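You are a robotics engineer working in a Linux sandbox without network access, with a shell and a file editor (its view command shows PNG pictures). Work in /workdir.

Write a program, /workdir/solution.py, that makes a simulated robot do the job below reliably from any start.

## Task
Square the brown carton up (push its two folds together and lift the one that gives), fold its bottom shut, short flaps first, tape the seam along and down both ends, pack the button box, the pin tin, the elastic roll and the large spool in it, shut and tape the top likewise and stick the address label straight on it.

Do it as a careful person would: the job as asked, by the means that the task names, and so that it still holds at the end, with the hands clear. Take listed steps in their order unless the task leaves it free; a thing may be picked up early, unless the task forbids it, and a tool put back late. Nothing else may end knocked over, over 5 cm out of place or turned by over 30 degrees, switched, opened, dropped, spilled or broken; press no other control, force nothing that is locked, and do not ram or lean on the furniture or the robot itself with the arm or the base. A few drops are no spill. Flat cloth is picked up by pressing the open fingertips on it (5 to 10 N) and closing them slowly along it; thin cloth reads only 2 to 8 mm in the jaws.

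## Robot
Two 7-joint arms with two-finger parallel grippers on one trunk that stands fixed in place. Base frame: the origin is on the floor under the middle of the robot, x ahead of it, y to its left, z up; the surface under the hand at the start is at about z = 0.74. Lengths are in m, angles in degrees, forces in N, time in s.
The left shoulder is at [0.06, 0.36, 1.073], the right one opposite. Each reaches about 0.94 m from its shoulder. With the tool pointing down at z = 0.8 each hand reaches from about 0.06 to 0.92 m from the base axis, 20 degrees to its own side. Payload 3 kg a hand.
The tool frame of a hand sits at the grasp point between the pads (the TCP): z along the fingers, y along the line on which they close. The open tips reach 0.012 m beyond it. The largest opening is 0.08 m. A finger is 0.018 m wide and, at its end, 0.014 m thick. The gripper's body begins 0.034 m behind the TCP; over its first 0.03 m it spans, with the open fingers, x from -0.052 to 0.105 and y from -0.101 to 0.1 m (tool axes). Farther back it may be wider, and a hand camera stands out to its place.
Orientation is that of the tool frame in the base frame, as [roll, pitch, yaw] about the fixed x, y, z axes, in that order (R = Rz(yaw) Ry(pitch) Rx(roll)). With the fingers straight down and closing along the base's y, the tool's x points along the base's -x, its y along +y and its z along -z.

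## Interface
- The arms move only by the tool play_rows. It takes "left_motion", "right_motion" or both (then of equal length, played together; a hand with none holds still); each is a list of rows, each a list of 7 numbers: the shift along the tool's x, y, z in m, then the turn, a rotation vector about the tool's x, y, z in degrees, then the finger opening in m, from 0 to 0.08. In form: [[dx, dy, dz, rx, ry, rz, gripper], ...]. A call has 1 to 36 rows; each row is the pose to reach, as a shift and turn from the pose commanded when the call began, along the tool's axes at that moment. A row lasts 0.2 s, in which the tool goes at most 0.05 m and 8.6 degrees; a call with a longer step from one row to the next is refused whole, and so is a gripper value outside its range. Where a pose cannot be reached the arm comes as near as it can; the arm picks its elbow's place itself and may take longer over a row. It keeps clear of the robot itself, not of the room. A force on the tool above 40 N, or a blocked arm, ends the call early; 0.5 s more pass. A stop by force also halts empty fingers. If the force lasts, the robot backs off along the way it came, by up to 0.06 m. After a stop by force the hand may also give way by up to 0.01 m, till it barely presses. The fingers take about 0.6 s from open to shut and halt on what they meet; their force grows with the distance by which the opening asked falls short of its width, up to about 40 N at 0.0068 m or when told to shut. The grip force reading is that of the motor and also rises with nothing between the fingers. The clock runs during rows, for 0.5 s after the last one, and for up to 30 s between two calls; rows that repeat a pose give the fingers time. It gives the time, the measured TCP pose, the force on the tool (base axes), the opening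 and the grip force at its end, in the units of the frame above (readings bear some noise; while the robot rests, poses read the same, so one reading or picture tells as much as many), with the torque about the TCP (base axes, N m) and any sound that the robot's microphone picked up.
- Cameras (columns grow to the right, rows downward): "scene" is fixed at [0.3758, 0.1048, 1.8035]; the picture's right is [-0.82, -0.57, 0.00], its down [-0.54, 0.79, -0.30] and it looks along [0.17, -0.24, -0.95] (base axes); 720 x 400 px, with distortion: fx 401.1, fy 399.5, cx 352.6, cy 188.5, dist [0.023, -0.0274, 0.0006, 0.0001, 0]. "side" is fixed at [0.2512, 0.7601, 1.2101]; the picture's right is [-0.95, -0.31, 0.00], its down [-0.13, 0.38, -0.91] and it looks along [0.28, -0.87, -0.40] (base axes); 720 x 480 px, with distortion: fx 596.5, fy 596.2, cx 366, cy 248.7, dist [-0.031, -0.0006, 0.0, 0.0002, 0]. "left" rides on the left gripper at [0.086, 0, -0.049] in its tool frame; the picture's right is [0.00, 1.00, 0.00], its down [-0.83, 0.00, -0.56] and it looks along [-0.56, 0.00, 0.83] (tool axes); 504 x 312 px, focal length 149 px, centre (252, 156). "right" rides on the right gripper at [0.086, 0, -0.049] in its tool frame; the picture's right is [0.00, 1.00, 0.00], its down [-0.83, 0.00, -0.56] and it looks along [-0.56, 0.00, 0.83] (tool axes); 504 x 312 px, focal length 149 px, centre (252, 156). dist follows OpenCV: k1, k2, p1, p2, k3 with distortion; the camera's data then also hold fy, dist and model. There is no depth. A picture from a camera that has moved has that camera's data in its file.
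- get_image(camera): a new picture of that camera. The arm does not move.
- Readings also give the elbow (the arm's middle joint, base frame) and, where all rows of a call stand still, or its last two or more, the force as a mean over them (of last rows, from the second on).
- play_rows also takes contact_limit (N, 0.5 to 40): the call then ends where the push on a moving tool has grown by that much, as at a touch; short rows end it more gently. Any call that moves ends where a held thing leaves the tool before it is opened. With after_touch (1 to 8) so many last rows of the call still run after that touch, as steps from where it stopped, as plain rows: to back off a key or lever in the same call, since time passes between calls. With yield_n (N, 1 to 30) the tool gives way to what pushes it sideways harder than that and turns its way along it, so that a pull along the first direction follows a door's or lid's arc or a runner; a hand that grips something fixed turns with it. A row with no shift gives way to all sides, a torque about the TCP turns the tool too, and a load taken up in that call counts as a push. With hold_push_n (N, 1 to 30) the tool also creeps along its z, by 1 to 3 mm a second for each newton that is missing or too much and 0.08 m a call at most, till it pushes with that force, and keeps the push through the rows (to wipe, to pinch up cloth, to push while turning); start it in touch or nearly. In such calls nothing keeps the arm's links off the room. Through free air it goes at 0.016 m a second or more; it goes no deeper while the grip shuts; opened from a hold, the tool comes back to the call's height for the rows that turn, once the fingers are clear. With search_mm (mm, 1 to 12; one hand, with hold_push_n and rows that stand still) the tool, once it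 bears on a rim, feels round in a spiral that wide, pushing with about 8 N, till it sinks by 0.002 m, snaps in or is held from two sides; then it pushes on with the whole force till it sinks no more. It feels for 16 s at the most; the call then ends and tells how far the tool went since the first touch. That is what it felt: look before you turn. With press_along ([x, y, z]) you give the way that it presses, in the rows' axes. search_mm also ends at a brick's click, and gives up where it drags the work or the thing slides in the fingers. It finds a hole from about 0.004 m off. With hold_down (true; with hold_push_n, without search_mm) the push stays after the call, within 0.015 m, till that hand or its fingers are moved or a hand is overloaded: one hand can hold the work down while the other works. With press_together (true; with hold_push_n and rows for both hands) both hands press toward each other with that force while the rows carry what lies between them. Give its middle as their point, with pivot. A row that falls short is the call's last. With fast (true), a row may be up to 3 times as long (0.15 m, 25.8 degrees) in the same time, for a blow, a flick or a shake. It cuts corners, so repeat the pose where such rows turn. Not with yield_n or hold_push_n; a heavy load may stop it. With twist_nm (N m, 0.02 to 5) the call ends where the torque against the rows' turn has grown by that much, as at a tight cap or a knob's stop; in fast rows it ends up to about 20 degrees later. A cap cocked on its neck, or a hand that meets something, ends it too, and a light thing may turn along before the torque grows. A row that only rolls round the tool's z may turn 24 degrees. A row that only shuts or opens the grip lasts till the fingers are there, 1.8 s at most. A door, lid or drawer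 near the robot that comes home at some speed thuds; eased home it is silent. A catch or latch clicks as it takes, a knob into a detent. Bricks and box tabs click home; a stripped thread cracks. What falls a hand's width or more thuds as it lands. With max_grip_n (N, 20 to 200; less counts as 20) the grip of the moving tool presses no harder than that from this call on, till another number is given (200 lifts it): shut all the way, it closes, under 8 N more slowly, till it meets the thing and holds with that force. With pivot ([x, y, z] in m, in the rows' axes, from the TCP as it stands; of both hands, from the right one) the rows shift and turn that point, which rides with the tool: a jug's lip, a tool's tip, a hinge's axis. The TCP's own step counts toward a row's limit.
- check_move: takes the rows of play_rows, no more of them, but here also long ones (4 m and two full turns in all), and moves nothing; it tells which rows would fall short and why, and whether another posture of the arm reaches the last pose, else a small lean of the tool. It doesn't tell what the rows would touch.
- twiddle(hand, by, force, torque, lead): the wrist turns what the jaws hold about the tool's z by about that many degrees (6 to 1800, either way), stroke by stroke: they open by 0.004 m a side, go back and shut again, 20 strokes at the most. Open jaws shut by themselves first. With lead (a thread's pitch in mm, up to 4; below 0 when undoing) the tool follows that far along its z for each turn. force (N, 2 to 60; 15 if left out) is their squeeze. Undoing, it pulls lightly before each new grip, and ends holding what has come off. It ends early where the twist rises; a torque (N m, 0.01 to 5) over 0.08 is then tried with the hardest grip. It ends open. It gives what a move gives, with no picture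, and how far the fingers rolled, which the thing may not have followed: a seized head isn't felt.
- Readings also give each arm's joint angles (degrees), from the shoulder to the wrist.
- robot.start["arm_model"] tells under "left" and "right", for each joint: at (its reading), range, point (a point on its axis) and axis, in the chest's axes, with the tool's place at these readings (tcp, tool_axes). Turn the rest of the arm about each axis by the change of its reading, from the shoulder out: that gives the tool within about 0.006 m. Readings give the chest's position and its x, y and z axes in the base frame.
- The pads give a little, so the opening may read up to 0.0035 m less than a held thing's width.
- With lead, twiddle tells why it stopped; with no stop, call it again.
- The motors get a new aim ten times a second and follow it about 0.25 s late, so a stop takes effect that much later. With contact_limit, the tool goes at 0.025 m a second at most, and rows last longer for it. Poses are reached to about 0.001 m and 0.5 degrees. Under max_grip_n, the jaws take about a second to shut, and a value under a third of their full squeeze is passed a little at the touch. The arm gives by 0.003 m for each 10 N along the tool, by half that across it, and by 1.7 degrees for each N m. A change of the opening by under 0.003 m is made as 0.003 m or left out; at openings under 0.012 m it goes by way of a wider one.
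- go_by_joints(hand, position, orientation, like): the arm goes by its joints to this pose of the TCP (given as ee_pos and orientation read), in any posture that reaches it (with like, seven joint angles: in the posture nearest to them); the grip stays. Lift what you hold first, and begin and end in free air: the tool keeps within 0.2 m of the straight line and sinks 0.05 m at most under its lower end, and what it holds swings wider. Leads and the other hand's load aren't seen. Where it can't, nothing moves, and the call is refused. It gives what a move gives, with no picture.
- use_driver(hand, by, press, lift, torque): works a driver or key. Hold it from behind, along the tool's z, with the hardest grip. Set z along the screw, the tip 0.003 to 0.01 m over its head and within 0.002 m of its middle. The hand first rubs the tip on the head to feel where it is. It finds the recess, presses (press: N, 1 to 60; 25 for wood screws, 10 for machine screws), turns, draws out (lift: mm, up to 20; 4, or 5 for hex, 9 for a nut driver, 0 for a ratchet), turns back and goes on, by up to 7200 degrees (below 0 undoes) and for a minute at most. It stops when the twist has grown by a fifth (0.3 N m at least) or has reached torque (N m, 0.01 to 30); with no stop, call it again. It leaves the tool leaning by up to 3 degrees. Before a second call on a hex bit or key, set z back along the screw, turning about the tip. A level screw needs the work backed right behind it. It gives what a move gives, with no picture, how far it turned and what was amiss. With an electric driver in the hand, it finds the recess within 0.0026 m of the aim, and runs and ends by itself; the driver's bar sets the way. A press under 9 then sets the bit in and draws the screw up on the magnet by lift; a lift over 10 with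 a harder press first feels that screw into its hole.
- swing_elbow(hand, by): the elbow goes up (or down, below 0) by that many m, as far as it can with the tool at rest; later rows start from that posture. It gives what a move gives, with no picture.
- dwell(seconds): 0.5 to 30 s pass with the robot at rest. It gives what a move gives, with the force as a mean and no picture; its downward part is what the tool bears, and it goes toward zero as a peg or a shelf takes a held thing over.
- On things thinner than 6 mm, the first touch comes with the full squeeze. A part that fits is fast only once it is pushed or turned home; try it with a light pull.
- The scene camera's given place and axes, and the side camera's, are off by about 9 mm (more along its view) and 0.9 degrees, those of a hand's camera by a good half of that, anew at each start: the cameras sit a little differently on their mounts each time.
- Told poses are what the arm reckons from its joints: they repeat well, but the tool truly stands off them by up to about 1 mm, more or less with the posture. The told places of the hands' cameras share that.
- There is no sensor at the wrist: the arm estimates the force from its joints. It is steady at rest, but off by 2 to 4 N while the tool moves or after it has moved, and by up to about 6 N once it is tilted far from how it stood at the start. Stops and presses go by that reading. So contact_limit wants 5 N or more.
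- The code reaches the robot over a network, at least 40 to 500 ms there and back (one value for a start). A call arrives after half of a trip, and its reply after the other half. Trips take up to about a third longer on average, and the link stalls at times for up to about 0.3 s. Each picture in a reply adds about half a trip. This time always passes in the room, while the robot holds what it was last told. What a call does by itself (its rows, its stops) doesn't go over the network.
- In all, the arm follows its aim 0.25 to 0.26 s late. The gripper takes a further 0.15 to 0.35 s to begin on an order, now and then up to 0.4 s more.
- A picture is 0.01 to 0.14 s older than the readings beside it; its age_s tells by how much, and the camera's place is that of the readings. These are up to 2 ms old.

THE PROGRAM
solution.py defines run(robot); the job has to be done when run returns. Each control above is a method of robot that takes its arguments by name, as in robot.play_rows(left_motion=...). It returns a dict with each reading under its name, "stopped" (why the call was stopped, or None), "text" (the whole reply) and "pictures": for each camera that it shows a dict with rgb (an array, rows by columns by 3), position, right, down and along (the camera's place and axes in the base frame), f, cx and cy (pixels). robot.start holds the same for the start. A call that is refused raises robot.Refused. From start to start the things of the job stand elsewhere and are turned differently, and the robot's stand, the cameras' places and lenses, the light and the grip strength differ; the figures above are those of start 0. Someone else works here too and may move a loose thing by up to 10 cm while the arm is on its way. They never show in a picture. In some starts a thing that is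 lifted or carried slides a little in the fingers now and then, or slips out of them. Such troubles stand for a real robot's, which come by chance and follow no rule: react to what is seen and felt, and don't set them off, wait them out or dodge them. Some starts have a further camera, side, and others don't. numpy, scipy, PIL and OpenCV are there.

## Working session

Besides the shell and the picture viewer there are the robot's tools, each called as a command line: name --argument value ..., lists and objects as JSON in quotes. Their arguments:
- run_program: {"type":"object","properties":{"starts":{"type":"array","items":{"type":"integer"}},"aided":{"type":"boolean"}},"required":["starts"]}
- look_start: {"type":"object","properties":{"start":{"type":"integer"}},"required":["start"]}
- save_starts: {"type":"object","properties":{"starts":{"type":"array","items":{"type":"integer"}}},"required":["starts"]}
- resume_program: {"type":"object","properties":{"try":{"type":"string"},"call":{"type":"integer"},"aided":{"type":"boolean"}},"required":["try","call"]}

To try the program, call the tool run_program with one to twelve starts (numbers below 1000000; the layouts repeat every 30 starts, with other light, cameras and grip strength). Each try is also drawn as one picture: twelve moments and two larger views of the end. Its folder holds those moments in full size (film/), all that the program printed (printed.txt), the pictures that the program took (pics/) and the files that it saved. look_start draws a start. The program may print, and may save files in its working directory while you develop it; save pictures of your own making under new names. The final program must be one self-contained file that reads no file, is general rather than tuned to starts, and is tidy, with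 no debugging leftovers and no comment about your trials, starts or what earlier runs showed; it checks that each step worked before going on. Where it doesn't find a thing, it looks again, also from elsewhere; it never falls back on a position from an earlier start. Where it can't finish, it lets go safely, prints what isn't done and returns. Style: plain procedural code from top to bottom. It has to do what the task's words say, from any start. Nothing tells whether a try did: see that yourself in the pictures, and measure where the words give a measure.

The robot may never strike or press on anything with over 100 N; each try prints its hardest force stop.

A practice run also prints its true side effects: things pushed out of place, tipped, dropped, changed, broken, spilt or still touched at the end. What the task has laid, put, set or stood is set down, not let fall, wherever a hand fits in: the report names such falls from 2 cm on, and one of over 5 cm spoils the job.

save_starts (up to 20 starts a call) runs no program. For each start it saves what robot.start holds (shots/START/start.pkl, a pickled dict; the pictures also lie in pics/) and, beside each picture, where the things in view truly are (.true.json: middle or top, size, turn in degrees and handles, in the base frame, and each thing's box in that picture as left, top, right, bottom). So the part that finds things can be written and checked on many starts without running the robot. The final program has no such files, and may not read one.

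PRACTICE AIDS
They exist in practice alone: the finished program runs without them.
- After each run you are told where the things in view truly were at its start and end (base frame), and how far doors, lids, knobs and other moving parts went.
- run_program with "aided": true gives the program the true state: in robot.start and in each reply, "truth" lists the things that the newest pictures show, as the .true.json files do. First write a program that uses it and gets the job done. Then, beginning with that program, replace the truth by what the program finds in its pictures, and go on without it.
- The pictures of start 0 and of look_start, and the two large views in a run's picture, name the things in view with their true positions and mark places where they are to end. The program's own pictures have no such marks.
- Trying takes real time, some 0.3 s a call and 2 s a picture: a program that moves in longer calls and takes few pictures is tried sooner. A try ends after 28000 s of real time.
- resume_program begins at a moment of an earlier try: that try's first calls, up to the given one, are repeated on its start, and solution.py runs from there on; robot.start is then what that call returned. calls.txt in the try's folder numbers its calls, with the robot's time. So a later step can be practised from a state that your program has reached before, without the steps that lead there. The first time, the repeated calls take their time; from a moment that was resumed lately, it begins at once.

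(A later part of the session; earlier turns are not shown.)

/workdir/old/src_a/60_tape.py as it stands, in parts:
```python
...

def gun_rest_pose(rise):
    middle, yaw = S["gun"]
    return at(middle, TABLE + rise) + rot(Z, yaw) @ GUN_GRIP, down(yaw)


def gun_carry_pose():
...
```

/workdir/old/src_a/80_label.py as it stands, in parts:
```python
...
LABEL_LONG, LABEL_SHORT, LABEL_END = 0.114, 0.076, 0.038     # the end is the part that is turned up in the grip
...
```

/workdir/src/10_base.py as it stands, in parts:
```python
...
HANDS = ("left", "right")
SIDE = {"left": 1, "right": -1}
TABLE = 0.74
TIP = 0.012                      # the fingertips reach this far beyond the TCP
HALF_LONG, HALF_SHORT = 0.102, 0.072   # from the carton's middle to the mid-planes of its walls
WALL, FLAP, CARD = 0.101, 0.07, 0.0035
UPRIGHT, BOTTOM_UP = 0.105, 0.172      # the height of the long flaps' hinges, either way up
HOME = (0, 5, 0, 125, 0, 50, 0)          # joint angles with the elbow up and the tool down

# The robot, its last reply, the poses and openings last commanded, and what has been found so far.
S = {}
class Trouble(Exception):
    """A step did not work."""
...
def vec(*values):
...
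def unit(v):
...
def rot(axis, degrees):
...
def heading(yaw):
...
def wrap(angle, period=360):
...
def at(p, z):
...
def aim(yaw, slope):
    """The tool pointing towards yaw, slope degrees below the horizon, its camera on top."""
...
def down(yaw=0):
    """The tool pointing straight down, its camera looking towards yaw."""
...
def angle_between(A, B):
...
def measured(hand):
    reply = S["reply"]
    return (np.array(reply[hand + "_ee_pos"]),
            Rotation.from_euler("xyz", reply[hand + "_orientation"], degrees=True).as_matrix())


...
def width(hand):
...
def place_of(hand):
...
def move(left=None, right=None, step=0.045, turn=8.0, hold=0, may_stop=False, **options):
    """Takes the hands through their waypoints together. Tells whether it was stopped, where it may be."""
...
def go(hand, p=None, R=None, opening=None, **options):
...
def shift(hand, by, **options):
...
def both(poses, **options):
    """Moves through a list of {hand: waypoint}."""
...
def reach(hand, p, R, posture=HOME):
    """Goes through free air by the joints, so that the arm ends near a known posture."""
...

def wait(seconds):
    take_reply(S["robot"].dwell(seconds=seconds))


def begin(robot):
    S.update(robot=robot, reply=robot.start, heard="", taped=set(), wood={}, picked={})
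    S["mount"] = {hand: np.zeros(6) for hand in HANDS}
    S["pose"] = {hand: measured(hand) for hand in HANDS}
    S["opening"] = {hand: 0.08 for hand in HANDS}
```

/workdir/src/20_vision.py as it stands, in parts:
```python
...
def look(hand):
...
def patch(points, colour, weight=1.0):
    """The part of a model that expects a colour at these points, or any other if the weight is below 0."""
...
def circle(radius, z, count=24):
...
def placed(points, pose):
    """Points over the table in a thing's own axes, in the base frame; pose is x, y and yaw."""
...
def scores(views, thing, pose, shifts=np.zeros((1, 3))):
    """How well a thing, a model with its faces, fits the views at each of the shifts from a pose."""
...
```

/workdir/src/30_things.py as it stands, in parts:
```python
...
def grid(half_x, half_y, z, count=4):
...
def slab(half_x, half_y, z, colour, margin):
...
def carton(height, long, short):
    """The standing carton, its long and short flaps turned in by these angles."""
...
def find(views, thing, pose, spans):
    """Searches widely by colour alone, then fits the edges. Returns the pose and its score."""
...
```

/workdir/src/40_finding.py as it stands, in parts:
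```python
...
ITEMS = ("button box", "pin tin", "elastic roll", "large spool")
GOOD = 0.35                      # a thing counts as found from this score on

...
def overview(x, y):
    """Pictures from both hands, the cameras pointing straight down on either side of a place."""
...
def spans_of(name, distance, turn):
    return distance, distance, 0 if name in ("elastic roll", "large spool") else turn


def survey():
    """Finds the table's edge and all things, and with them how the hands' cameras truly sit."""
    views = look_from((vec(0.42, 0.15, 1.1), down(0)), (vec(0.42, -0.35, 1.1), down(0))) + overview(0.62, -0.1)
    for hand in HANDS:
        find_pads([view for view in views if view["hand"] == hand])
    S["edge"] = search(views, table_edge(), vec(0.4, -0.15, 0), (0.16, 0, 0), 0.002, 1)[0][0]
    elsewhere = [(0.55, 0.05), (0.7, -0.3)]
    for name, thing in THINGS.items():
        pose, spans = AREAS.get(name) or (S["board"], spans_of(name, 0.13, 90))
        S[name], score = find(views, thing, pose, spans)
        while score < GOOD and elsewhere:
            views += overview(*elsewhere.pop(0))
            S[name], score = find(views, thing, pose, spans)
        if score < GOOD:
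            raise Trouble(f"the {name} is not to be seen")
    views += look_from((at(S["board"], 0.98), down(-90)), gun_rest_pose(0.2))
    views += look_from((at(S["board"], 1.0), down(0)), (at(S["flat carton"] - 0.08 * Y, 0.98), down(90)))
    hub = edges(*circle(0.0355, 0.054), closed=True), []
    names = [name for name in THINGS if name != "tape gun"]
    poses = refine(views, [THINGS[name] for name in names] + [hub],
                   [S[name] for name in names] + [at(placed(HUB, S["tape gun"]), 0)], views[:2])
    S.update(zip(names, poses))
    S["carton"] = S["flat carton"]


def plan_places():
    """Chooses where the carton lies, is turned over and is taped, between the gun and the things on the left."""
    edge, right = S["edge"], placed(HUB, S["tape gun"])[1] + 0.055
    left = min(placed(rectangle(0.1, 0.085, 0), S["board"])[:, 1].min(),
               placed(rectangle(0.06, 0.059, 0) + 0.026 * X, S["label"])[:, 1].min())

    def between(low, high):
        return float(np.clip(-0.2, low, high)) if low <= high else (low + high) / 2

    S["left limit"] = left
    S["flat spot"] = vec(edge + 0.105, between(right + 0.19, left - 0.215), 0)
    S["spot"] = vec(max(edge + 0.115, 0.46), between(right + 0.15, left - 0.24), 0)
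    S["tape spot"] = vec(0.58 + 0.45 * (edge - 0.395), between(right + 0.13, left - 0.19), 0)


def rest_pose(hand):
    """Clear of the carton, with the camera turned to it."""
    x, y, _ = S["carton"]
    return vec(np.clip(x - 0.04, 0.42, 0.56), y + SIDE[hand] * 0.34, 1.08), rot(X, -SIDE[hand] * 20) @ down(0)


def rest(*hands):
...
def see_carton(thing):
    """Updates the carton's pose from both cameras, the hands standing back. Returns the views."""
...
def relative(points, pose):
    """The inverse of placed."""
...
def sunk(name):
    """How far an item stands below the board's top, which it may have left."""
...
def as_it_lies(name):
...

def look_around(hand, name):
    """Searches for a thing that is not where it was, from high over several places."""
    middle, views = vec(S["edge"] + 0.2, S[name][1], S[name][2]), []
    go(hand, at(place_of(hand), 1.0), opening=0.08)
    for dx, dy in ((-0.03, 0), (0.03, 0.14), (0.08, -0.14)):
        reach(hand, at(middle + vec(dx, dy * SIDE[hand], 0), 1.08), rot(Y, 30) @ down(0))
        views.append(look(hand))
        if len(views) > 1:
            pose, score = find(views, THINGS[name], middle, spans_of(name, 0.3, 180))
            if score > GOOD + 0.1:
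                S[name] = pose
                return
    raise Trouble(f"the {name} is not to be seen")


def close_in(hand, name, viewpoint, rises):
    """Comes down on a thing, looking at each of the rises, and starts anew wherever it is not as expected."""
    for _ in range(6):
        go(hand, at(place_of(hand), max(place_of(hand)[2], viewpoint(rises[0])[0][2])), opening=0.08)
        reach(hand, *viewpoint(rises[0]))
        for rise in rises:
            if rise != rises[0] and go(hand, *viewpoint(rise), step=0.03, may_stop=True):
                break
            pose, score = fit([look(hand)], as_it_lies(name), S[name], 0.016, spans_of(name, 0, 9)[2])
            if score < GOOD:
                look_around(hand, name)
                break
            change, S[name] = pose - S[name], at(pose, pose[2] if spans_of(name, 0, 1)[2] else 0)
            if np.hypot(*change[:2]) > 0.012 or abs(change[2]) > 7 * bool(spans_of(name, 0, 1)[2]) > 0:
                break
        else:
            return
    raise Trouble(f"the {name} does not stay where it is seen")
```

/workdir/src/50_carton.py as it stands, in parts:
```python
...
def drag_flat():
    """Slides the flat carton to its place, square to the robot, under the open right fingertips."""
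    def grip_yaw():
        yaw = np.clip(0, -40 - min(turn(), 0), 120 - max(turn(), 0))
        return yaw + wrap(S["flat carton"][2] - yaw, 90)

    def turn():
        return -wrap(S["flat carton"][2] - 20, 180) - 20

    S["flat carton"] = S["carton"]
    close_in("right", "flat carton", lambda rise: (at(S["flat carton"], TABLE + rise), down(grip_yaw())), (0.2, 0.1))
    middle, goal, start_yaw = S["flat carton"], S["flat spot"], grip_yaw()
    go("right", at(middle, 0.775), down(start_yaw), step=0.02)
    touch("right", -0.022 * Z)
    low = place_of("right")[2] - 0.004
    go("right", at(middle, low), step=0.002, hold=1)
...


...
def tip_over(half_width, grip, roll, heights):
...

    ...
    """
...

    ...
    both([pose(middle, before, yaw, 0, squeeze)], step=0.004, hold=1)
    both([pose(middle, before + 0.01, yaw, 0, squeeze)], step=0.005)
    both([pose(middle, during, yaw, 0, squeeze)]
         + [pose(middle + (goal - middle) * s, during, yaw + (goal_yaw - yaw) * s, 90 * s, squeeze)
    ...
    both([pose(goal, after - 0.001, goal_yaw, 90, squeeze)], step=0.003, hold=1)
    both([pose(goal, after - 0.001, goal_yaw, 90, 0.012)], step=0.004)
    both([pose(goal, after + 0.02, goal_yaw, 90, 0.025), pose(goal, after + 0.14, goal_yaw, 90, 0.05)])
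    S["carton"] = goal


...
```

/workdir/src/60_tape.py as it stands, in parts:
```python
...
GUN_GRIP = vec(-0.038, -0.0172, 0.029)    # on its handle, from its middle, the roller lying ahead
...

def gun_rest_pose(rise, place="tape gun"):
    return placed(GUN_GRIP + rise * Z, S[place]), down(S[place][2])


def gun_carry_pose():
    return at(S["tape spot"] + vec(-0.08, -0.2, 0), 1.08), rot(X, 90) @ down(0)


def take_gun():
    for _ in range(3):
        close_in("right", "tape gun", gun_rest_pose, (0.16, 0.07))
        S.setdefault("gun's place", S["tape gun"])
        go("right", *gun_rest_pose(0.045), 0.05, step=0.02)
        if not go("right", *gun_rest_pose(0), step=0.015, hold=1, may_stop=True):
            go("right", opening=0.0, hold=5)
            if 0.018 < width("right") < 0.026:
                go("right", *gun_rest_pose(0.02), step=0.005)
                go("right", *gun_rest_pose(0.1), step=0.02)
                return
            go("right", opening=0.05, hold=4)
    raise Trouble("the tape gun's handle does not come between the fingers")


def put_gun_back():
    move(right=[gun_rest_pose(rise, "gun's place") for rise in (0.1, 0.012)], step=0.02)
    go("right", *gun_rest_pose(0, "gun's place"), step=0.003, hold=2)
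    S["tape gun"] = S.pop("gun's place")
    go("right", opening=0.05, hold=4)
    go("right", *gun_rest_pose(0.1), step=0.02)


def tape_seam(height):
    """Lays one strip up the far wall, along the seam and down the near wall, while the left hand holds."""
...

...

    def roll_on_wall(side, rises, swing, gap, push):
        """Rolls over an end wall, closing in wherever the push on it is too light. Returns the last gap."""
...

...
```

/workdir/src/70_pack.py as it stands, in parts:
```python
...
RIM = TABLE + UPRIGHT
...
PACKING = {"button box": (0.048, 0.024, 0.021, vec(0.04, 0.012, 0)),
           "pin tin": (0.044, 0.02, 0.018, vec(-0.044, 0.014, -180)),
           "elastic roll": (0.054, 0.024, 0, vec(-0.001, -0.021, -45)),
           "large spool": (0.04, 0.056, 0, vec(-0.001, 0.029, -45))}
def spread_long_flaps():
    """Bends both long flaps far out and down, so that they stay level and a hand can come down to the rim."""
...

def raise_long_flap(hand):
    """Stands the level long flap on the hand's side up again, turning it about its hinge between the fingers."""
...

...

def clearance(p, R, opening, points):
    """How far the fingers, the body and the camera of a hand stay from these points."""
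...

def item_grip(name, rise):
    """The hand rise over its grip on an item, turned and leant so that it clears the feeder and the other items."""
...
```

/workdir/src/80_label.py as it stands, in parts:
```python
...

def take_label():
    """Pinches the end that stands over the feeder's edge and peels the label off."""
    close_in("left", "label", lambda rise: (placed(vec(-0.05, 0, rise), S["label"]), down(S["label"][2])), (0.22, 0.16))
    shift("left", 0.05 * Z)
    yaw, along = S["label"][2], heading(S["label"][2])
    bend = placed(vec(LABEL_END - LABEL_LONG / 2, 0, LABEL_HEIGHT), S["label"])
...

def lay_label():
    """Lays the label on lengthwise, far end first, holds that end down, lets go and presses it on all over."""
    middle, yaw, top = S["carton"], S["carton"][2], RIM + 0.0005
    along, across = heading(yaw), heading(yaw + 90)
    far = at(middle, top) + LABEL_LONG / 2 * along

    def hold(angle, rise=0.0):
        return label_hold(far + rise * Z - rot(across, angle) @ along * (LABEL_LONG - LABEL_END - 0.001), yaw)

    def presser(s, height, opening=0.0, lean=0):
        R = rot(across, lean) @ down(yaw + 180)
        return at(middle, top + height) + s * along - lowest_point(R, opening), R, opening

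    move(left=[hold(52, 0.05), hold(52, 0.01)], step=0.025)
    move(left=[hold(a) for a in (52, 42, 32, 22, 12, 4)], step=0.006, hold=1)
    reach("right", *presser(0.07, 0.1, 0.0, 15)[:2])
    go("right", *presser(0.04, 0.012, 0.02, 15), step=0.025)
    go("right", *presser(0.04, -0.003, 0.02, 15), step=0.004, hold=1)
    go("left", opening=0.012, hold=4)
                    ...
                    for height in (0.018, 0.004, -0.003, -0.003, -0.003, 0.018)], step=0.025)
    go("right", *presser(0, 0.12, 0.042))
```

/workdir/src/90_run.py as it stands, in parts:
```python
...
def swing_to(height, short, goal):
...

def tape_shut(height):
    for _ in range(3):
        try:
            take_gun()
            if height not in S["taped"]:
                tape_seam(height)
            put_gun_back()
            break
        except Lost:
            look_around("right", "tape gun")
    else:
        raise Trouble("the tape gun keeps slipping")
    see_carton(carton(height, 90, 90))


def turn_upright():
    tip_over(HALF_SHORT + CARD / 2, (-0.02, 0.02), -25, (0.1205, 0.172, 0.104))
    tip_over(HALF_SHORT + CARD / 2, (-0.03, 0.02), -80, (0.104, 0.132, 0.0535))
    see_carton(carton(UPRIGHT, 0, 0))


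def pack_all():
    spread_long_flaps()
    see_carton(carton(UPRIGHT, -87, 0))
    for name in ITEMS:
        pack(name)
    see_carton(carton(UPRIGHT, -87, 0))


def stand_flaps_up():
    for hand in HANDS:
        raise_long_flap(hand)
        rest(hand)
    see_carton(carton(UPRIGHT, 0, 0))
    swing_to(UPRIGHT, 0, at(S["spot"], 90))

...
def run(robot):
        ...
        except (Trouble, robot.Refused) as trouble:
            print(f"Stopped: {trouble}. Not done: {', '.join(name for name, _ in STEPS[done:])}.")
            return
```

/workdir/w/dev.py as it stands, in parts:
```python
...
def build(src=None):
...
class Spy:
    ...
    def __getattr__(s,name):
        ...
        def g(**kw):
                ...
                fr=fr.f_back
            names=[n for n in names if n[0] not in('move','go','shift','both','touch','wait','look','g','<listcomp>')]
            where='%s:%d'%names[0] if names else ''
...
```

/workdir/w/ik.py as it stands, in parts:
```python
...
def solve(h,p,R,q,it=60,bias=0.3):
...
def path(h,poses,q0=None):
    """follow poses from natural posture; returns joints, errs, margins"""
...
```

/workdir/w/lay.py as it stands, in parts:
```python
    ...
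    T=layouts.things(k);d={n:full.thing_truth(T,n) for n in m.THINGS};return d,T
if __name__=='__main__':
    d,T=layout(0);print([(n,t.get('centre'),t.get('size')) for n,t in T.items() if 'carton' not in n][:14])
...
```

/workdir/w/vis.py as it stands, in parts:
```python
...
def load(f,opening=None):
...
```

View /workdir/w/a.png

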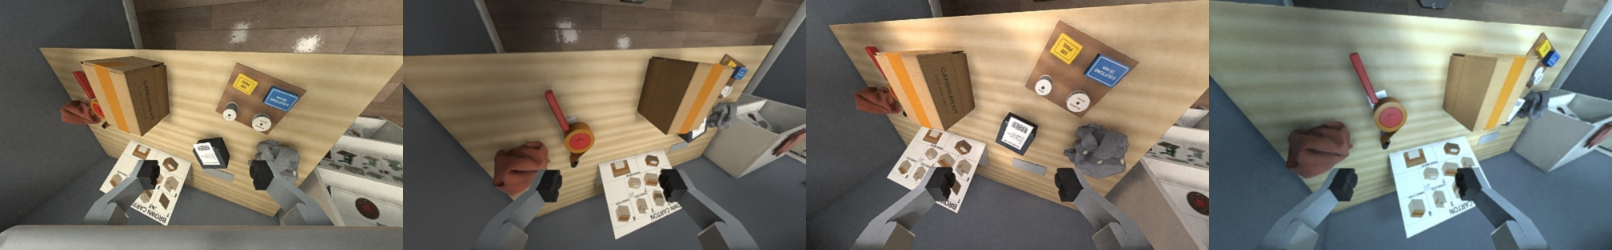

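```bash
cd /workdir && rm -rf old/src_b && cp -r src old/src_b && python3 - <<'E'
def sub(f,pairs):
    s=open('src/'+f).read()
    for a,b in pairs:
        if isinstance(a,tuple):
            i=s.index(a[0]);j=s.index(a[1],i) if a[1] else len(s);s=s[:i]+b+s[j:]
        else:
            assert s.count(a)==1,(f,a,s.count(a));s=s.replace(a,b)
    open('src/'+f,'w').write(s)
open('w/sub.py','w').write('''def sub(f,pairs):
    s=open('/workdir/src/'+f).read()
    for a,b in pairs:
        if isinstance(a,tuple):
            i=s.index(a[0]);j=s.index(a[1],i) if a[1] else len(s);s=s[:i]+b+s[j:]
        else:
            assert s.count(a)==1,(f,a,s.count(a));s=s.replace(a,b)
    open('/workdir/src/'+f,'w').write(s)
''')
sub('10_base.py',[('def wait(seconds):','''def within_reach(hand, p):
    """Whether the hand, pointing down, gets to a place over the table."""
    return np.hypot(p[0] - 0.06, p[1] - 0.36 * SIDE[hand]) < 0.785


def put_back(hand):
    """Sets what the hand holds down where it was picked up."""
    p, R = S["picked"][hand]
    move(**{hand: [(p + 0.1 * Z, R), (p + 0.012 * Z, R)]}, step=0.02)
    go(hand, p, R, step=0.003, hold=2)
    del S["picked"][hand]
    go(hand, opening=min(width(hand) + 0.028, 0.08), hold=4, max_grip_n=200)
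    go(hand, p + 0.1 * Z, R, step=0.02)


def wait(seconds):''')])
sub('40_finding.py',[
('''down(0))) + overview(0.62, -0.1)
''','''down(0)))
    views += overview(0.62, -0.12) + overview(0.52, 0)
'''),
("elsewhere = [(0.55, 0.05), (0.7, -0.3)]","elsewhere = [(0.62, 0.08), (0.58, -0.24)]"),
(('def plan_places','def rest_pose'),'''def plan_places():
    """Chooses where the carton lies, is turned over, packed and taped, between the gun and the things on the left."""
    edge, right = S["edge"], placed(HUB, S["tape gun"])[1] + 0.055
    things = np.r_[placed(rim(0.1, 0.085, 0, 9), S["board"]), placed(rim(0.075, 0.059, 0, 9) + 0.013 * X, S["label"])]

    def left(x):
        return things[things[:, 0] < x + 0.16, 1].min(initial=0.2)

    def place(x, room_right, room_left, wish=-0.2):
        low, high = right + room_right, left(x) - room_left
        return vec(x, np.clip(wish, low, high) if low <= high else (low + high) / 2, 0)

    S["flat spot"] = place(edge + 0.105, 0.19, 0.215)
    S["left limit"] = left(edge + 0.105)
    S["spot"] = place(max(edge + 0.115, 0.46), 0.15, 0.24)
    S["pack spot"] = place(max(edge + 0.09, 0.46), 0.15, 0.19, -0.16)
    S["tape spot"] = place(0.58 + 0.45 * (edge - 0.395), 0.13, 0.19)


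'''),
(('def look_around',None),'''def look_around(hand, name):
    """Searches for a thing that is not where it was, from high over several places."""
    middle, views = at(vec(S["edge"] + 0.2, S[name][1]), S[name][2]), []
    go(hand, at(place_of(hand), max(place_of(hand)[2], 1.0)), opening=0.08, may_stop=True)
    for back, aside in ((0.1, 0), (0.03, 0.14), (0.06, -0.12)):
        p = vec(middle[0] - back, middle[1] + aside * SIDE[hand], 1.06)
        while not within_reach(hand, p + 0.1 * X):
            p += 0.02 * unit(vec(0.06, 0.36 * SIDE[hand], p[2]) - p)
        reach(hand, p, rot(Y, 18) @ down(0))
        views.append(look(hand))
        if len(views) > 1:
            pose, score = find(views, THINGS[name], middle, spans_of(name, 0.3, 180))
            if score > GOOD + 0.08:
                S[name] = at(pose, wrap(pose[2]))
                return
    raise Trouble(f"the {name} is not to be seen")


def still_there(eye, name):
    """Looks at a thing again and updates its pose. Tells whether it lies about where it did."""
    before = S[name]
    pose, score = fit([look(eye)], as_it_lies(name), before, 0.016, spans_of(name, 0, 9)[2])
    if score < GOOD:
        return False
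    S[name] = at(pose, before[2]) if name in ROUND else pose
    return np.hypot(*(S[name] - before)[:2]) < 0.012 and abs(S[name][2] - before[2]) < 7


def close_in(hand, name, viewpoint, rises, eye=None):
    """Comes down on a thing, looking at each of the rises, and starts anew wherever it is not as expected."""
    for _ in range(4):
        reach(hand, *viewpoint(rises[0]))
        for rise in rises:
            if go(hand, *viewpoint(rise), 0.08, step=0.03, may_stop=True) or not still_there(eye or hand, name):
                break
        else:
            return
        look_around(hand, name)
    raise Trouble(f"the {name} does not stay where it is seen")
'''),
('GOOD = 0.35','ROUND = ITEMS[2:]\nGOOD = 0.35'),
('0 if name in ("elastic roll", "large spool") else turn','0 if name in ROUND else turn'),
])
sub('50_carton.py',[
('down(grip_yaw())), (0.2, 0.1))','down(grip_yaw())),\n             (0.16, 0.035), "left")'),
('''    go("right", at(middle, 0.775), down(start_yaw), step=0.02)
''','''    go("right", at(middle, TABLE + 0.035), down(start_yaw), step=0.02)
'''),
('''    both([pose(middle, before + 0.01, yaw, 0, squeeze)], step=0.005)
''','''    S["lifted"] = True
    both([pose(middle, before + 0.01, yaw, 0, squeeze)], step=0.005)
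'''),
('''    both([pose(goal, after - 0.001, goal_yaw, 90, 0.012)], step=0.004)
''','''    S["lifted"] = False
    both([pose(goal, after - 0.001, goal_yaw, 90, 0.012)], step=0.004)
'''),
])
sub('10_base.py',[('wood={}, picked={})','wood={}, picked={}, lifted=False)')])
sub('60_tape.py',[
(('def gun_rest_pose','def gun_carry_pose'),'''def gun_rest_pose(rise):
    return placed(GUN_GRIP + rise * Z, S["tape gun"]), down(S["tape gun"][2])


'''),
(('def take_gun','def tape_seam'),'''def take_gun():
    for _ in range(3):
        close_in("right", "tape gun", gun_rest_pose, (0.16, 0.07))
        go("right", *gun_rest_pose(0.045), 0.05, step=0.02)
        if not go("right", *gun_rest_pose(0), step=0.015, hold=1, may_stop=True):
            go("right", opening=0.0, hold=5)
            if 0.018 < width("right") < 0.026:
                S["picked"]["right"] = S.setdefault("gun's place", gun_rest_pose(0))
                go("right", *gun_rest_pose(0.02), step=0.005)
                go("right", *gun_rest_pose(0.1), step=0.02)
                return
            go("right", opening=0.05, hold=4)
        shift("right", 0.1 * Z)
    raise Trouble("the tape gun's handle does not come between the fingers")


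def seam_is_taped(views, height):
    band = patch(grid(HALF_LONG - 0.008, 0.008, height + CARD / 2, 8), "orange")
    return scores(views, (band, []), S["carton"])[0] > 0.3


'''),
])
sub('70_pack.py',[
(('def item_grip',None),'''def item_grip(hand, name, rise):
    """The hand rise over its grip on an item, turned and leant so that it clears everything around."""
    size, height, offset, _ = PACKING[name]
    around = [placed(grid(0.07, 0.06, LABEL_HEIGHT, 15) + 0.014 * X, S["label"]),
              placed(grid(HALF_LONG, HALF_SHORT + FLAP, UPRIGHT, 21), S["carton"])]
    for other in ITEMS[ITEMS.index(name) + 1:]:
        model = THINGS[other][0]
        around.append(placed(model[model[:, 7] > 0, :3], S[other]))
    first = wrap(SIDE[hand] * S[name][2] + 45, 180) - 45
    yaws = [yaw for yaw in (first, first - 180) if yaw < 80] if offset else (-45, -90, 0, -135, 45)
    grips = [(at(S[name] - offset * heading(yaw), TABLE + BOARD - sunk(name) + height + 0.002),
              rot(heading(yaw), lean) @ down(yaw)) for lean in (0, 8, -8) for yaw in SIDE[hand] * np.array(yaws)]
    p, R = max(grips, key=lambda grip: min(0.001, clearance(*grip, size + 0.02, np.vstack(around))))
    return p + rise * Z, R


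def take_item(hand, name):
    size = PACKING[name][0]
    for _ in range(3):
        close_in(hand, name, lambda rise: item_grip(hand, name, rise), (0.135, 0.045))
        go(hand, *item_grip(hand, name, 0.03), size + 0.02, step=0.012)
        if not go(hand, *item_grip(hand, name, 0), step=0.006, hold=1, contact_limit=8, may_stop=True):
            go(hand, opening=0.0, hold=6, max_grip_n=20)
            if abs(width(hand) - size) < 0.007:
                S["picked"][hand] = S["pose"][hand]
                shift(hand, 0.02 * Z, step=0.006)
                return
            go(hand, opening=size + 0.02, hold=4)
        shift(hand, 0.1 * Z)
    raise Trouble(f"the {name} does not come between the fingers")


def let_into_carton(hand, name):
    """Carries the held item over the carton and lets it in, as low as the hand can go."""
    size, height, _, goal = PACKING[name]
    goal, carry = goal * (1, SIDE[hand], SIDE[hand]), RIM + 0.04 + height

    def over_carton(share, z, aside=0.0):
        return at(placed(at(goal * share, 0), S["carton"]) + aside * Y, z), down(S["carton"][2] + goal[2])

    move(**{hand: [(at(place_of(hand), carry), None), over_carton(0.7, carry, 0.2), over_carton(0.7, carry)]},
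         step=0.025)
    move(**{hand: [over_carton(0.7, RIM + 0.015), over_carton(1, RIM - 0.01)]}, step=0.012)
    shift(hand, -0.03 * Z, step=0.003, contact_limit=7, may_stop=True)
    if place_of(hand)[2] - height > TABLE + 0.056:
        raise Trouble(f"the {name} does not go low enough into the carton")
    del S["picked"][hand]
    go(hand, opening=size + 0.006, hold=4, max_grip_n=200)
    move(**{hand: [over_carton(0.7, RIM + 0.015), over_carton(0.7, RIM + 0.055), over_carton(0.7, RIM + 0.11, 0.2)]},
         step=0.025)


def pack(hand, name):
    for _ in range(3):
        try:
            take_item(hand, name)
            let_into_carton(hand, name)
            return
        except Lost:
            S["picked"].pop(hand, None)
            S[name] = at(place_of(hand), S[name][2])
            look_around(hand, name)
            if (abs(relative(at(S[name], 0), S["carton"])[:2]) < (HALF_LONG, HALF_SHORT)).all():
                return
    raise Trouble(f"the {name} keeps slipping")
''')])
sub('80_label.py',[
('''(0.22, 0.16))
''','''\n             (0.22, 0.16))
'''),(', down(S["label"][2])), \n',', down(S["label"][2])),\n'),
('''    go("right", *presser(0, 0.12, 0.042))
''','''    go("right", *presser(0, 0.12, 0.042))


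def label_is_straight(views):
    label = slab(LABEL_LONG / 2, LABEL_SHORT / 2, UPRIGHT + CARD / 2, "white", 0.005), []
    pose, score = fit(views, label, S["carton"], 0.03, 15)
    return score > GOOD and abs(pose[2] - S["carton"][2]) < 6
''')])
sub('90_run.py',[
(('def tape_shut','def turn_upright'),'''def tape_shut(height):
    for _ in range(3):
        try:
            take_gun()
            if height not in S["taped"]:
                tape_seam(height)
            put_back("right")
            break
        except Lost:
            S["picked"].pop("right", None)
            look_around("right", "tape gun")
    else:
        raise Trouble("the tape gun keeps slipping")
    S["tape gun"] = S.pop("gun's place")
    if not seam_is_taped(see_carton(carton(height, 90, 90)), height):
        raise Trouble("no tape is to be seen on the seam")


'''),
(('def pack_all','def stand_flaps_up'),'''def pack_all():
    if not within_reach("left", S["carton"] + 0.04 * X) and within_reach("left", S["pack spot"] + 0.04 * X):
        swing_to(UPRIGHT, 0, S["pack spot"])
    spread_long_flaps()
    see_carton(carton(UPRIGHT, -87, 0))
    hand = "left" if within_reach("left", S["carton"] + 0.035 * X) else "right"
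    if hand == "right":
        go("left", vec(0.42, 0.45, 1.1))
    for name in ITEMS:
        pack(hand, name)
    see_carton(carton(UPRIGHT, -87, 0))


'''),
('''    lay_label()
    see_carton(carton(UPRIGHT, 90, 90))
''','''    lay_label()
    if not label_is_straight(see_carton(carton(UPRIGHT, 90, 90))):
        raise Trouble("the label is not to be seen lying straight on the carton")


def let_go():
    """Sets down what the hands hold, opens them and lifts them clear."""
    if S["lifted"]:
        move(**{hand: (place_of(hand) - 0.15 * Z, None) for hand in HANDS}, step=0.004, contact_limit=8, may_stop=True)
        move(**{hand: (place_of(hand) + 0.04 * SIDE[hand] * Y, None) for hand in HANDS}, step=0.005, may_stop=True)
    for hand in HANDS:
        if hand not in S["picked"]:
            go(hand, opening=max(width(hand), 0.03), hold=3, may_stop=True)
        go(hand, at(place_of(hand), max(place_of(hand)[2], 1.03)), step=0.02, may_stop=True)
    for hand in list(S["picked"]):
        go(hand, at(S["picked"][hand][0], 1.0), S["picked"][hand][1], step=0.02)
        put_back(hand)
'''),
('''STEPS[done:])}.")
            return''','''STEPS[done:])}.")
            try:
                let_go()
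            except (Trouble, robot.Refused) as trouble:
                print(f"The hands could not be cleared: {trouble}.")
            return'''),
])
sub('60_tape.py',[('''S["picked"]["right"] = S.setdefault("gun's place", gun_rest_pose(0))''','''S["picked"]["right"] = gun_rest_pose(0, S.setdefault("gun's place", S["tape gun"]))'''),
('''def gun_rest_pose(rise):
    return placed(GUN_GRIP + rise * Z, S["tape gun"]), down(S["tape gun"][2])''','''def gun_rest_pose(rise, place=None):
    place = S["tape gun"] if place is None else place
    return placed(GUN_GRIP + rise * Z, place), down(place[2])''')])
E
grep -n "close_in" src/*.py; python3 -c "
import sys;sys.path.insert(0,'w');import dev;dev.build()"
```

```text
src/40_finding.py:166:def close_in(hand, name, viewpoint, rises, eye=None):
src/50_carton.py:13:    close_in("right", "flat carton", lambda rise: (at(S["flat carton"], TABLE + rise), down(grip_yaw())),
src/60_tape.py:19:        close_in("right", "tape gun", gun_rest_pose, (0.16, 0.07))
src/70_pack.py:85:        close_in(hand, name, lambda rise: item_grip(hand, name, rise), (0.135, 0.045))
src/80_label.py:15:    close_in("left", "label", lambda rise: (placed(vec(-0.05, 0, rise), S["label"]), down(S["label"][2])),
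```

```bash
cd /workdir/w && python3 - <<'E'
from sub import sub
sub('40_finding.py',[('''        p = vec(middle[0] - back, middle[1] + aside * SIDE[hand], 1.06)
        while not within_reach(hand, p + 0.1 * X):
            p += 0.02 * unit(vec(0.06, 0.36 * SIDE[hand], p[2]) - p)
        reach(hand, p, rot(Y, 18) @ down(0))
''','''        go(hand, vec(middle[0] - back, middle[1] + aside * SIDE[hand], 1.06), rot(Y, 18) @ down(0), may_stop=True)
''')])
E
cat > dry.py <<'E'
"""kinematic dry run: reach, joint limits and clearance of the hands from the other things"""
import sys,pickle,numpy as np,dev,ik
from scipy.spatial.transform import Rotation as Rot
L=pickle.load(open('/workdir/w/lay2.pkl','rb'))
L[18]['tape gun']=np.array([0.665,-0.44,10]);L[13]['board']=np.array([0.47,0.17,-90.]);L[23]['board']=np.array([0.485,0.05,-90.])
def dry(k,first=0,last=99):
    m=dev.build();S=m.S;d=L[k];vec=m.vec;rep={}
    class R:
        class Refused(Exception): pass
        def __init__(s):
            s.q={h:ik.HOME.copy() for h in m.HANDS};s.P={'left':(vec(.57,.31,.98),m.down(0)),'right':(vec(.62,-.29,1.08),m.down(0))};s.w={h:.08 for h in m.HANDS};s.start=s.reply()
        def reply(s):
            r={'stopped':None,'text':'heard snap'}
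            for h in m.HANDS: r.update({h+'_ee_pos':s.P[h][0],h+'_orientation':Rot.from_matrix(s.P[h][1]).as_euler('xyz',degrees=True),h+'_force':[0,0,0],h+'_width':s.w[h]})
            return r
        def where(s):
            f=sys._getframe(2)
            while f.f_code.co_filename!='main' or f.f_code.co_name in('move','go','shift','both','touch','reach','<listcomp>'): f=f.f_back
            return f.f_code.co_name
        def check(s,h,p,Rm,w,it):
            q,e,g,P=ik.solve(h,p,Rm,s.q[h],it=it)
            if e[0]>0.002: q,e,g,P=ik.solve(h,p,Rm,q,it=30)
            s.q[h]=q[0];key=(step,w,h[0])
            if e[0]>0.004: rep[key+('IK',)]=max(rep.get(key+('IK',),(0,)),(int(e[0]*1e3),tuple(np.round(p,2).tolist()),tuple(np.round(q[0]).astype(int).tolist())))
            for n,pts in obs.items():
                if n==S.get('item') or n in gone or (n=='tape gun' and w in('take_gun','put_back','tape_seam','close_in','roll_on_wall')and h=='right') or (n=='label' and w=='take_label'): continue
                c=m.clearance(p,Rm,s.w[h],pts);t=(pts-p)@Rm;c=min(c,np.maximum(np.hypot(t[:,0],t[:,1])-0.045,abs(t[:,2]+0.18)-0.09).min())
                if c<0.004: rep[key+(n,)]=min(rep.get(key+(n,),(99,)),(int(c*1e3),))
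        def play_rows(s,**kw):
            w=s.where()
            for h in m.HANDS:
                rows=kw.get(h+'_motion')
                if not rows: continue
                p0,R0=S['pose'][h];last=s.P[h]
                if kw.get('contact_limit') and w=='let_into_carton': rows=rows[:8]
                for i,r in enumerate(rows):
                    p,Rm=p0+R0@r[:3],R0@Rot.from_rotvec(np.radians(r[3:6])).as_matrix();s.w[h]=r[6]
                    if i==len(rows)-1 or np.linalg.norm(p-last[0])>0.03 or m.angle_between(Rm,last[1])>12: s.check(h,p,Rm,w,12);last=p,Rm
                s.P[h]=p,Rm
            return s.reply()
        def go_by_joints(s,hand,position,orientation,like):
            s.q[hand]=np.array(like,float);s.P[hand]=np.array(position),Rot.from_euler('xyz',orientation,degrees=True).as_matrix();s.check(hand,*s.P[hand],s.where(),60);return s.reply()
        def dwell(s,seconds): return s.reply()
    m.begin(R());S.update({n:v for n,v in d.items() if v is not None});S['edge']=round((d['edge']-0.295)/0.05)*0.05+0.291;S['carton']=S['flat carton']
    for n,o in zip(m.ITEMS,((-.052,-.044),(.052,-.044),(-.052,.044),(.052,.044))):
        if d[n] is None: S[n]=m.at(m.placed(vec(*o,0),S['board']),S['board'][2])
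    obs={n:m.placed(m.THINGS[n][0][m.THINGS[n][0][:,7]>0,:3],S[n]) for n in m.ITEMS+('tape gun',)};gone=set()
    obs['tape gun']=np.r_[obs['tape gun'],m.placed(m.HUB+m.circle(0.055,0.054),S['tape gun'])]
    obs['label']=m.placed(m.grid(0.07,0.06,0.075,12)+0.014*m.X,S['label'])
    def width(h):
        n=sys._getframe(1).f_code.co_name
        if n=='take_item': return m.PACKING[S['item']][0]
        return 0.022 if n in('take_gun','put_back') else 0.003
    p0=m.pack
    def pack(h,n): S['item']=n;S['packer']=h;p0(h,n);gone.add(n)
    def see(thing): m.rest(*m.HANDS);return []
    def force(h): return vec(-9e3*(S['pose'][h][0][0]-S['carton'][0])*0,0,0)
    m.__dict__.update(survey=lambda:0,see_carton=see,still_there=lambda *a:True,look=lambda h:0,fit=lambda v,t,p,*a:(p,1),flap_angles=lambda *a:vec(90,90),seam_is_taped=lambda *a:True,label_is_straight=lambda v:True,width=width,pack=pack,touch=lambda h,by,**k:m.shift(h,by/2))
    for step,(name,f) in enumerate(m.STEPS):
        if step<=last: f()
    print(k,'e%.2f'%S['edge'],*['%s(%.2f,%.2f)'%(n[0],*S[n][:2]) for n in('flat spot','spot','pack spot','tape spot')],S.get('packer'),*['\n     %s %s'%(' '.join(map(str,a)),b) for a,b in rep.items()],flush=True)
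if __name__=='__main__':
    for k in sys.argv[1:]: dry(int(k))
E
export OMP_NUM_THREADS=1 OPENBLAS_NUM_THREADS=1; time (python3 dry.py 0 1 > d1.txt & python3 dry.py 7 28 > d2.txt; wait); cat d1.txt d2.txt
```

```text
0 e0.39 f(0.50,-0.20) s(0.51,-0.23) p(0.48,-0.16) t(0.58,-0.20) left 
     6 take_item l large spool (2,) 
     10 lay_label r IK (184, (0.64, -0.2, 0.96), (70, 90, -103, 93, 82, 116, 119)) 
     10 rest r IK (160, (0.58, -0.2, 1.01), (88, 92, -110, 117, 83, 108, 119))
1 e0.49 f(0.60,-0.20) s(0.61,-0.23) p(0.58,-0.18) t(0.62,-0.20) left 
     6 take_item l large spool (1,) 
     7 raise_long_flap l IK (10, (0.61, -0.14, 0.9), (53, 67, -16, 38, -5, 95, 45)) 
     10 close_in l IK (30, (0.8, -0.02, 0.96), (28, 59, -1, 43, 1, 77, 53)) 
     10 take_label l IK (29, (0.8, -0.02, 0.95), (28, 60, -1, 43, 1, 76, 53))
7 e0.49 f(0.60,-0.32) s(0.61,-0.34) p(0.58,-0.29) t(0.62,-0.29) right 
     2 tip_over r tape gun (-6,) 
     2 tip_over l IK (9, (0.64, -0.17, 1.02), (23, 45, 10, 80, 90, 68, 119)) 
     2 rest l IK (22, (0.64, -0.17, 1.05), (24, 42, 9, 81, 90, 69, 119)) 
     2 rest r IK (15, (0.56, -0.68, 1.08), (-43, 64, -16, 38, 72, 150, 119)) 
     6 take_item r large spool (1,) 
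     6 take_item r label (2,) 
     7 raise_long_flap l IK (149, (0.64, -0.3, 0.9), (60, 64, -16, 45, 0, 91, 48)) 
     7 rest l IK (566, (0.56, -0.0, 1.08), (30, 99, 2, 6, 29, 163, 57)) 
     10 close_in l IK (9, (0.79, -0.0, 0.96), (27, 66, 0, 31, 0, 83, 13)) 
     10 take_label l IK (10, (0.79, -0.0, 0.95), (27, 62, 0, 39, 0, 78, 12))
28 e0.29 f(0.40,-0.19) s(0.46,-0.20) p(0.46,-0.16) t(0.53,-0.20) left 
     1 square_up r tape gun (0,) 
     2 tip_over r tape gun (-16,) 
     5 tip_over r tape gun (-21,) 
     6 take_item l large spool (1,) 
     6 take_item l label (2,) 
     10 lay_label l IK (300, (0.43, -0.22, 0.95), (164, -77, -91, 111, -120, 117, 33)) 
     10 lay_label r IK (112, (0.6, -0.19, 0.96), (79, 93, -105, 103, 80, 117, 119)) 
     10 rest l IK (298, (0.43, -0.22, 0.98), (164, -72, -91, 110, -115, 116, 33)) 
     10 rest r IK (89, (0.53, -0.2, 1.01), (96, 92, -110, 125, 80, 108, 119))main:174: UserWarning: Gimbal lock detected. Setting third angle to zero since it is not possible to uniquely determine all angles.
main:174: UserWarning: Gimbal lock detected. Setting third angle to zero since it is not possible to uniquely determine all angles.
main:174: UserWarning: Gimbal lock detected. Setting third angle to zero since it is not possible to uniquely determine all angles.
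main:174: UserWarning: Gimbal lock detected. Setting third angle to zero since it is not possible to uniquely determine all angles.

real	0m14.748s
user	0m28.841s
sys	0m0.099s
```

```bash
cd /workdir/w && python3 - <<'E'
from sub import sub
sub('70_pack.py',[(('def raise_long_flap','def clearance'),'''def raise_long_flap(side):
    """Stands a level long flap up again, turning it about its hinge between the right fingers."""
    hinge, yaw = placed(vec(0.03, side * HALF_SHORT, UPRIGHT), S["carton"]), S["carton"][2]

    def way(angle):
        return rot(heading(yaw), side * angle) @ Z

    def pose(angle, lean, depth):
        """The flap's edge on the outer finger, depth from its tip; angle and lean count inwards from the upright."""
        gap = 0.025 * np.tan(np.radians(lean - angle))
        p = hinge + FLAP * way(angle) + (TIP - depth) * way(lean) + gap / 2 * way(lean + 90)
        return p, rot(heading(yaw), side * lean) @ down(yaw)

    move(right=[(at(pose(-87, -32, -0.1)[0], 1.0), None, 0.066), pose(-87, -32, -0.1), pose(-87, -32, -0.015)])
    go("right", *pose(-87, -32, 0.026), step=0.012)
    go("right", opening=0.039, hold=2)
    move(right=[pose(-32 - np.degrees(np.arctan((g - CARD) / 0.025)), -32, 0.023) + (g,)
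                for g in np.linspace(0.033, 0.013, 6)], step=0.003)
    go("right", *pose(-32, -32, 0.021), 0.0, step=0.004, hold=3)
    if not 0.001 < width("right") < 0.008:
        raise Trouble("the long flap is not between the fingers")
    move(right=[pose(a, a, 0.021) for a in range(-22, 29, 10)], turn=5, hold=20)
    move(right=[pose(a, a, 0.021) for a in (15, 0, -12)])
    go("right", opening=0.04, hold=2)
    go("right", *pose(-12, -12, -0.08))


''')])
sub('90_run.py',[('''    for hand in HANDS:
        raise_long_flap(hand)
        rest(hand)
''','''    go("left", ASIDE)
    for side in (-1, 1):
        raise_long_flap(side)
'''),('''go("left", vec(0.42, 0.45, 1.1))''','''go("left", ASIDE)''')])
sub('10_base.py',[('''HOME = (0, 5, 0, 125, 0, 50, 0)          # joint angles with the elbow up and the tool down
''','''HOME = (0, 5, 0, 125, 0, 50, 0)          # joint angles with the elbow up and the tool down
ASIDE = np.array([0.42, 0.45, 1.1])      # where the left hand leaves the whole table to the right one
''')])
sub('80_label.py',[(('    close_in("left"','    shift("left", 0.05'),'''    def viewpoint(rise):
        return placed(vec(-0.06, 0, rise), S["label"]), aim(S["label"][2], 72)

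    close_in("left", "label", viewpoint, (0.21, 0.15))
''')])
s=open('dry.py').read()
s=s.replace("s.q[hand]=np.array(like,float);s.P[hand]=np.array(position),Rot.from_euler('xyz',orientation,degrees=True).as_matrix();","s.P[hand]=np.array(position),Rot.from_euler('xyz',orientation,degrees=True).as_matrix();q,e,g,_=ik.solve(hand,*s.P[hand],np.array(like,float)+np.outer((0,-90,90,-160,160),np.eye(7)[6]),it=40);s.q[hand]=q[np.argmin(e*1e5+abs(q-like).sum(1))];")
s=s.replace("import sys,pickle","import warnings;warnings.simplefilter('ignore')\nimport sys,pickle")
s=s.replace("(int(c*1e3),))","(int(c*1e3),tuple(np.round(p,2).tolist()),'q',tuple(np.round(t[np.argmin([m.clearance(p,Rm,s.w[h],x[None]) for x in pts])],3).tolist())))").replace("if c<0.004:","if c<0.000:")
open('dry.py','w').write(s)
E
export OMP_NUM_THREADS=1 OPENBLAS_NUM_THREADS=1; time (python3 dry.py $(seq 0 14) > d1.txt & python3 dry.py $(seq 15 29) > d2.txt; wait); cat d1.txt d2.txt | sed 's/, /,/g'
```

```text
0 e0.39 f(0.50,-0.20) s(0.51,-0.23) p(0.48,-0.16) t(0.58,-0.20) left
1 e0.49 f(0.60,-0.20) s(0.61,-0.23) p(0.58,-0.18) t(0.62,-0.20) left
2 e0.49 f(0.60,-0.20) s(0.61,-0.20) p(0.58,-0.16) t(0.62,-0.20) left
3 e0.39 f(0.50,-0.17) s(0.51,-0.20) p(0.48,-0.16) t(0.58,-0.20) left 
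     1 square_up r tape gun (-1,(0.5,-0.36,0.75),'q',(0.016,-0.087,-0.037)) 
     2 tip_over r tape gun (-15,(0.54,-0.33,0.88),'q',(-0.035,0.084,-0.077)) 
     5 tip_over r tape gun (-25,(0.52,-0.3,0.82),'q',(-0.026,0.073,-0.063))
4 e0.44 f(0.55,-0.27) s(0.56,-0.29) p(0.53,-0.24) t(0.60,-0.27) right
5 e0.44 f(0.55,-0.27) s(0.56,-0.30) p(0.53,-0.25) t(0.60,-0.27) right
6 e0.29 f(0.40,-0.27) s(0.46,-0.29) p(0.46,-0.24) t(0.53,-0.24) left 
     1 square_up r tape gun (0,(0.4,-0.46,0.75),'q',(0.019,-0.099,-0.037)) 
     2 tip_over r tape gun (-16,(0.5,-0.42,0.88),'q',(-0.033,0.083,-0.059)) 
     5 tip_over r tape gun (-21,(0.48,-0.39,0.82),'q',(-0.031,0.061,-0.072))
7 e0.49 f(0.60,-0.32) s(0.61,-0.34) p(0.58,-0.29) t(0.62,-0.29) right 
     2 tip_over r tape gun (-6,(0.64,-0.47,0.88),'q',(-0.017,0.094,-0.088)) 
     2 tip_over l IK (9,(0.64,-0.17,1.02),(23,45,10,80,90,68,119)) 
     2 rest l IK (22,(0.64,-0.17,1.05),(24,42,9,81,90,69,119)) 
     2 rest r IK (15,(0.56,-0.68,1.08),(-43,64,-16,38,72,150,119)) 
     4 tape_seam l IK (271,(0.64,-0.14,1.08),(11,85,118,38,93,-33,-36)) 
     4 rest l IK (357,(0.62,-0.1,1.08),(8,81,126,34,100,-33,-48))
8 e0.34 f(0.45,-0.27) s(0.46,-0.29) p(0.46,-0.24) t(0.56,-0.24) left 
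     2 tip_over r tape gun (-5,(0.5,-0.42,0.88),'q',(-0.014,0.094,-0.081)) 
     5 tip_over r tape gun (-5,(0.48,-0.39,0.82),'q',(-0.03,0.089,-0.091))
9 e0.49 f(0.60,-0.27) s(0.61,-0.29) p(0.58,-0.24) t(0.62,-0.24) right 
     2 rest l IK (9,(0.64,-0.12,1.05),(20,38,8,88,89,73,119))
10 e0.34 f(0.45,-0.20) s(0.46,-0.20) p(0.46,-0.16) t(0.56,-0.20) left 
     2 tip_over r tape gun (0,(0.5,-0.33,0.88),'q',(-0.005,0.099,-0.089)) 
     5 tip_over r tape gun (-3,(0.48,-0.3,0.82),'q',(-0.029,0.096,-0.092))
11 e0.39 f(0.50,-0.18) s(0.51,-0.20) p(0.48,-0.16) t(0.58,-0.20) left 
     2 tip_over r tape gun (-6,(0.54,-0.33,0.88),'q',(-0.017,0.094,-0.085)) 
     5 tip_over r tape gun (-12,(0.52,-0.3,0.82),'q',(-0.027,0.088,-0.078))
12 e0.49 f(0.60,-0.22) s(0.61,-0.24) p(0.58,-0.19) t(0.62,-0.20) right 
     6 take_item r IK (5,(0.68,0.15,0.77),(40,86,-1,21,1,73,39))
13 e0.34 f(0.45,-0.16) s(0.46,-0.20) p(0.46,-0.16) t(0.56,-0.20) left 
     1 square_up r tape gun (0,(0.45,-0.35,0.75),'q',(0.022,-0.096,-0.037)) 
     2 tip_over r tape gun (-11,(0.5,-0.33,0.88),'q',(-0.025,0.089,-0.076)) 
     5 tip_over r tape gun (-23,(0.48,-0.3,0.82),'q',(-0.028,0.066,-0.065))
14 e0.39 f(0.50,-0.30) s(0.51,-0.32) p(0.48,-0.20) t(0.58,-0.27) left
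15 e0.44 f(0.55,-0.22) s(0.56,-0.24) p(0.53,-0.19) t(0.60,-0.20) left
16 e0.39 f(0.50,-0.16) s(0.51,-0.20) p(0.48,-0.16) t(0.58,-0.20) left 
     1 square_up l large spool (-4,(0.5,0.03,0.75),'q',(0.106,-0.006,-0.051)) 
     5 tip_over r tape gun (-14,(0.52,-0.3,0.82),'q',(-0.029,0.086,-0.081))
17 e0.39 f(0.50,-0.21) s(0.51,-0.24) p(0.48,-0.18) t(0.58,-0.21) left
18 e0.44 f(0.55,-0.18) s(0.56,-0.20) p(0.53,-0.16) t(0.60,-0.20) left 
     2 tip_over r tape gun (-3,(0.59,-0.33,0.88),'q',(-0.012,0.097,-0.092)) 
     5 tip_over r tape gun (-9,(0.57,-0.3,0.82),'q',(-0.027,0.09,-0.08))
19 e0.44 f(0.55,-0.20) s(0.56,-0.20) p(0.53,-0.16) t(0.60,-0.20) left
20 e0.29 f(0.40,-0.24) s(0.46,-0.27) p(0.46,-0.22) t(0.53,-0.22) left 
     1 square_up l large spool (-14,(0.4,-0.06,0.75),'q',(0.094,-0.007,-0.051)) 
     2 tip_over r tape gun (-15,(0.5,-0.4,0.88),'q',(-0.035,0.085,-0.079)) 
     5 tip_over r tape gun (-15,(0.48,-0.37,0.82),'q',(-0.031,0.072,-0.081))
21 e0.39 f(0.50,-0.33) s(0.51,-0.35) p(0.48,-0.29) t(0.58,-0.30) right 
     4 tape_seam l IK (30,(0.51,-0.31,0.96),(56,64,21,40,123,-33,51)) 
     10 rest r IK (9,(0.54,-0.64,1.08),(-27,1,-3,116,0,63,-209))
22 e0.34 f(0.45,-0.32) s(0.46,-0.34) p(0.46,-0.29) t(0.56,-0.29) left 
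     3 shut_long_flaps l IK (9,(0.49,-0.3,0.92),(65,63,5,49,125,-33,69)) 
     4 tape_seam l IK (36,(0.49,-0.3,0.96),(64,61,8,45,128,-33,62)) 
     10 rest r IK (30,(0.52,-0.63,1.08),(10,-4,-40,121,-3,62,-209))
23 e0.34 f(0.45,-0.27) s(0.46,-0.29) p(0.46,-0.24) t(0.56,-0.24) left
24 e0.49 f(0.60,-0.20) s(0.61,-0.21) p(0.58,-0.16) t(0.62,-0.20) left
25 e0.49 f(0.60,-0.32) s(0.61,-0.34) p(0.58,-0.29) t(0.62,-0.29) right 
     2 tip_over l IK (9,(0.64,-0.17,1.02),(23,45,10,80,90,68,119)) 
     2 rest l IK (22,(0.64,-0.17,1.05),(24,42,9,81,90,69,119)) 
     2 rest r IK (15,(0.56,-0.68,1.08),(-43,64,-16,38,72,150,119)) 
     4 tape_seam l IK (271,(0.64,-0.14,1.08),(11,85,118,38,93,-33,-36)) 
     4 rest l IK (357,(0.62,-0.1,1.08),(8,81,126,34,100,-33,-48))
26 e0.39 f(0.50,-0.20) s(0.51,-0.22) p(0.48,-0.17) t(0.58,-0.20) left 
     2 tip_over r tape gun (-13,(0.54,-0.35,0.88),'q',(-0.031,0.087,-0.082))
27 e0.39 f(0.50,-0.27) s(0.51,-0.29) p(0.48,-0.24) t(0.58,-0.24) left
28 e0.29 f(0.40,-0.19) s(0.46,-0.20) p(0.46,-0.16) t(0.53,-0.20) left 
     1 square_up r tape gun (0,(0.4,-0.38,0.75),'q',(0.026,-0.094,-0.036)) 
     2 tip_over r tape gun (-16,(0.5,-0.33,0.88),'q',(-0.032,0.083,-0.055)) 
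     5 tip_over r tape gun (-21,(0.48,-0.3,0.82),'q',(-0.03,0.063,-0.072))
29 e0.44 f(0.55,-0.20) s(0.56,-0.21) p(0.53,-0.16) t(0.60,-0.20) left
real	1m49.794s
user	3m37.216s
sys	0m0.130s
```

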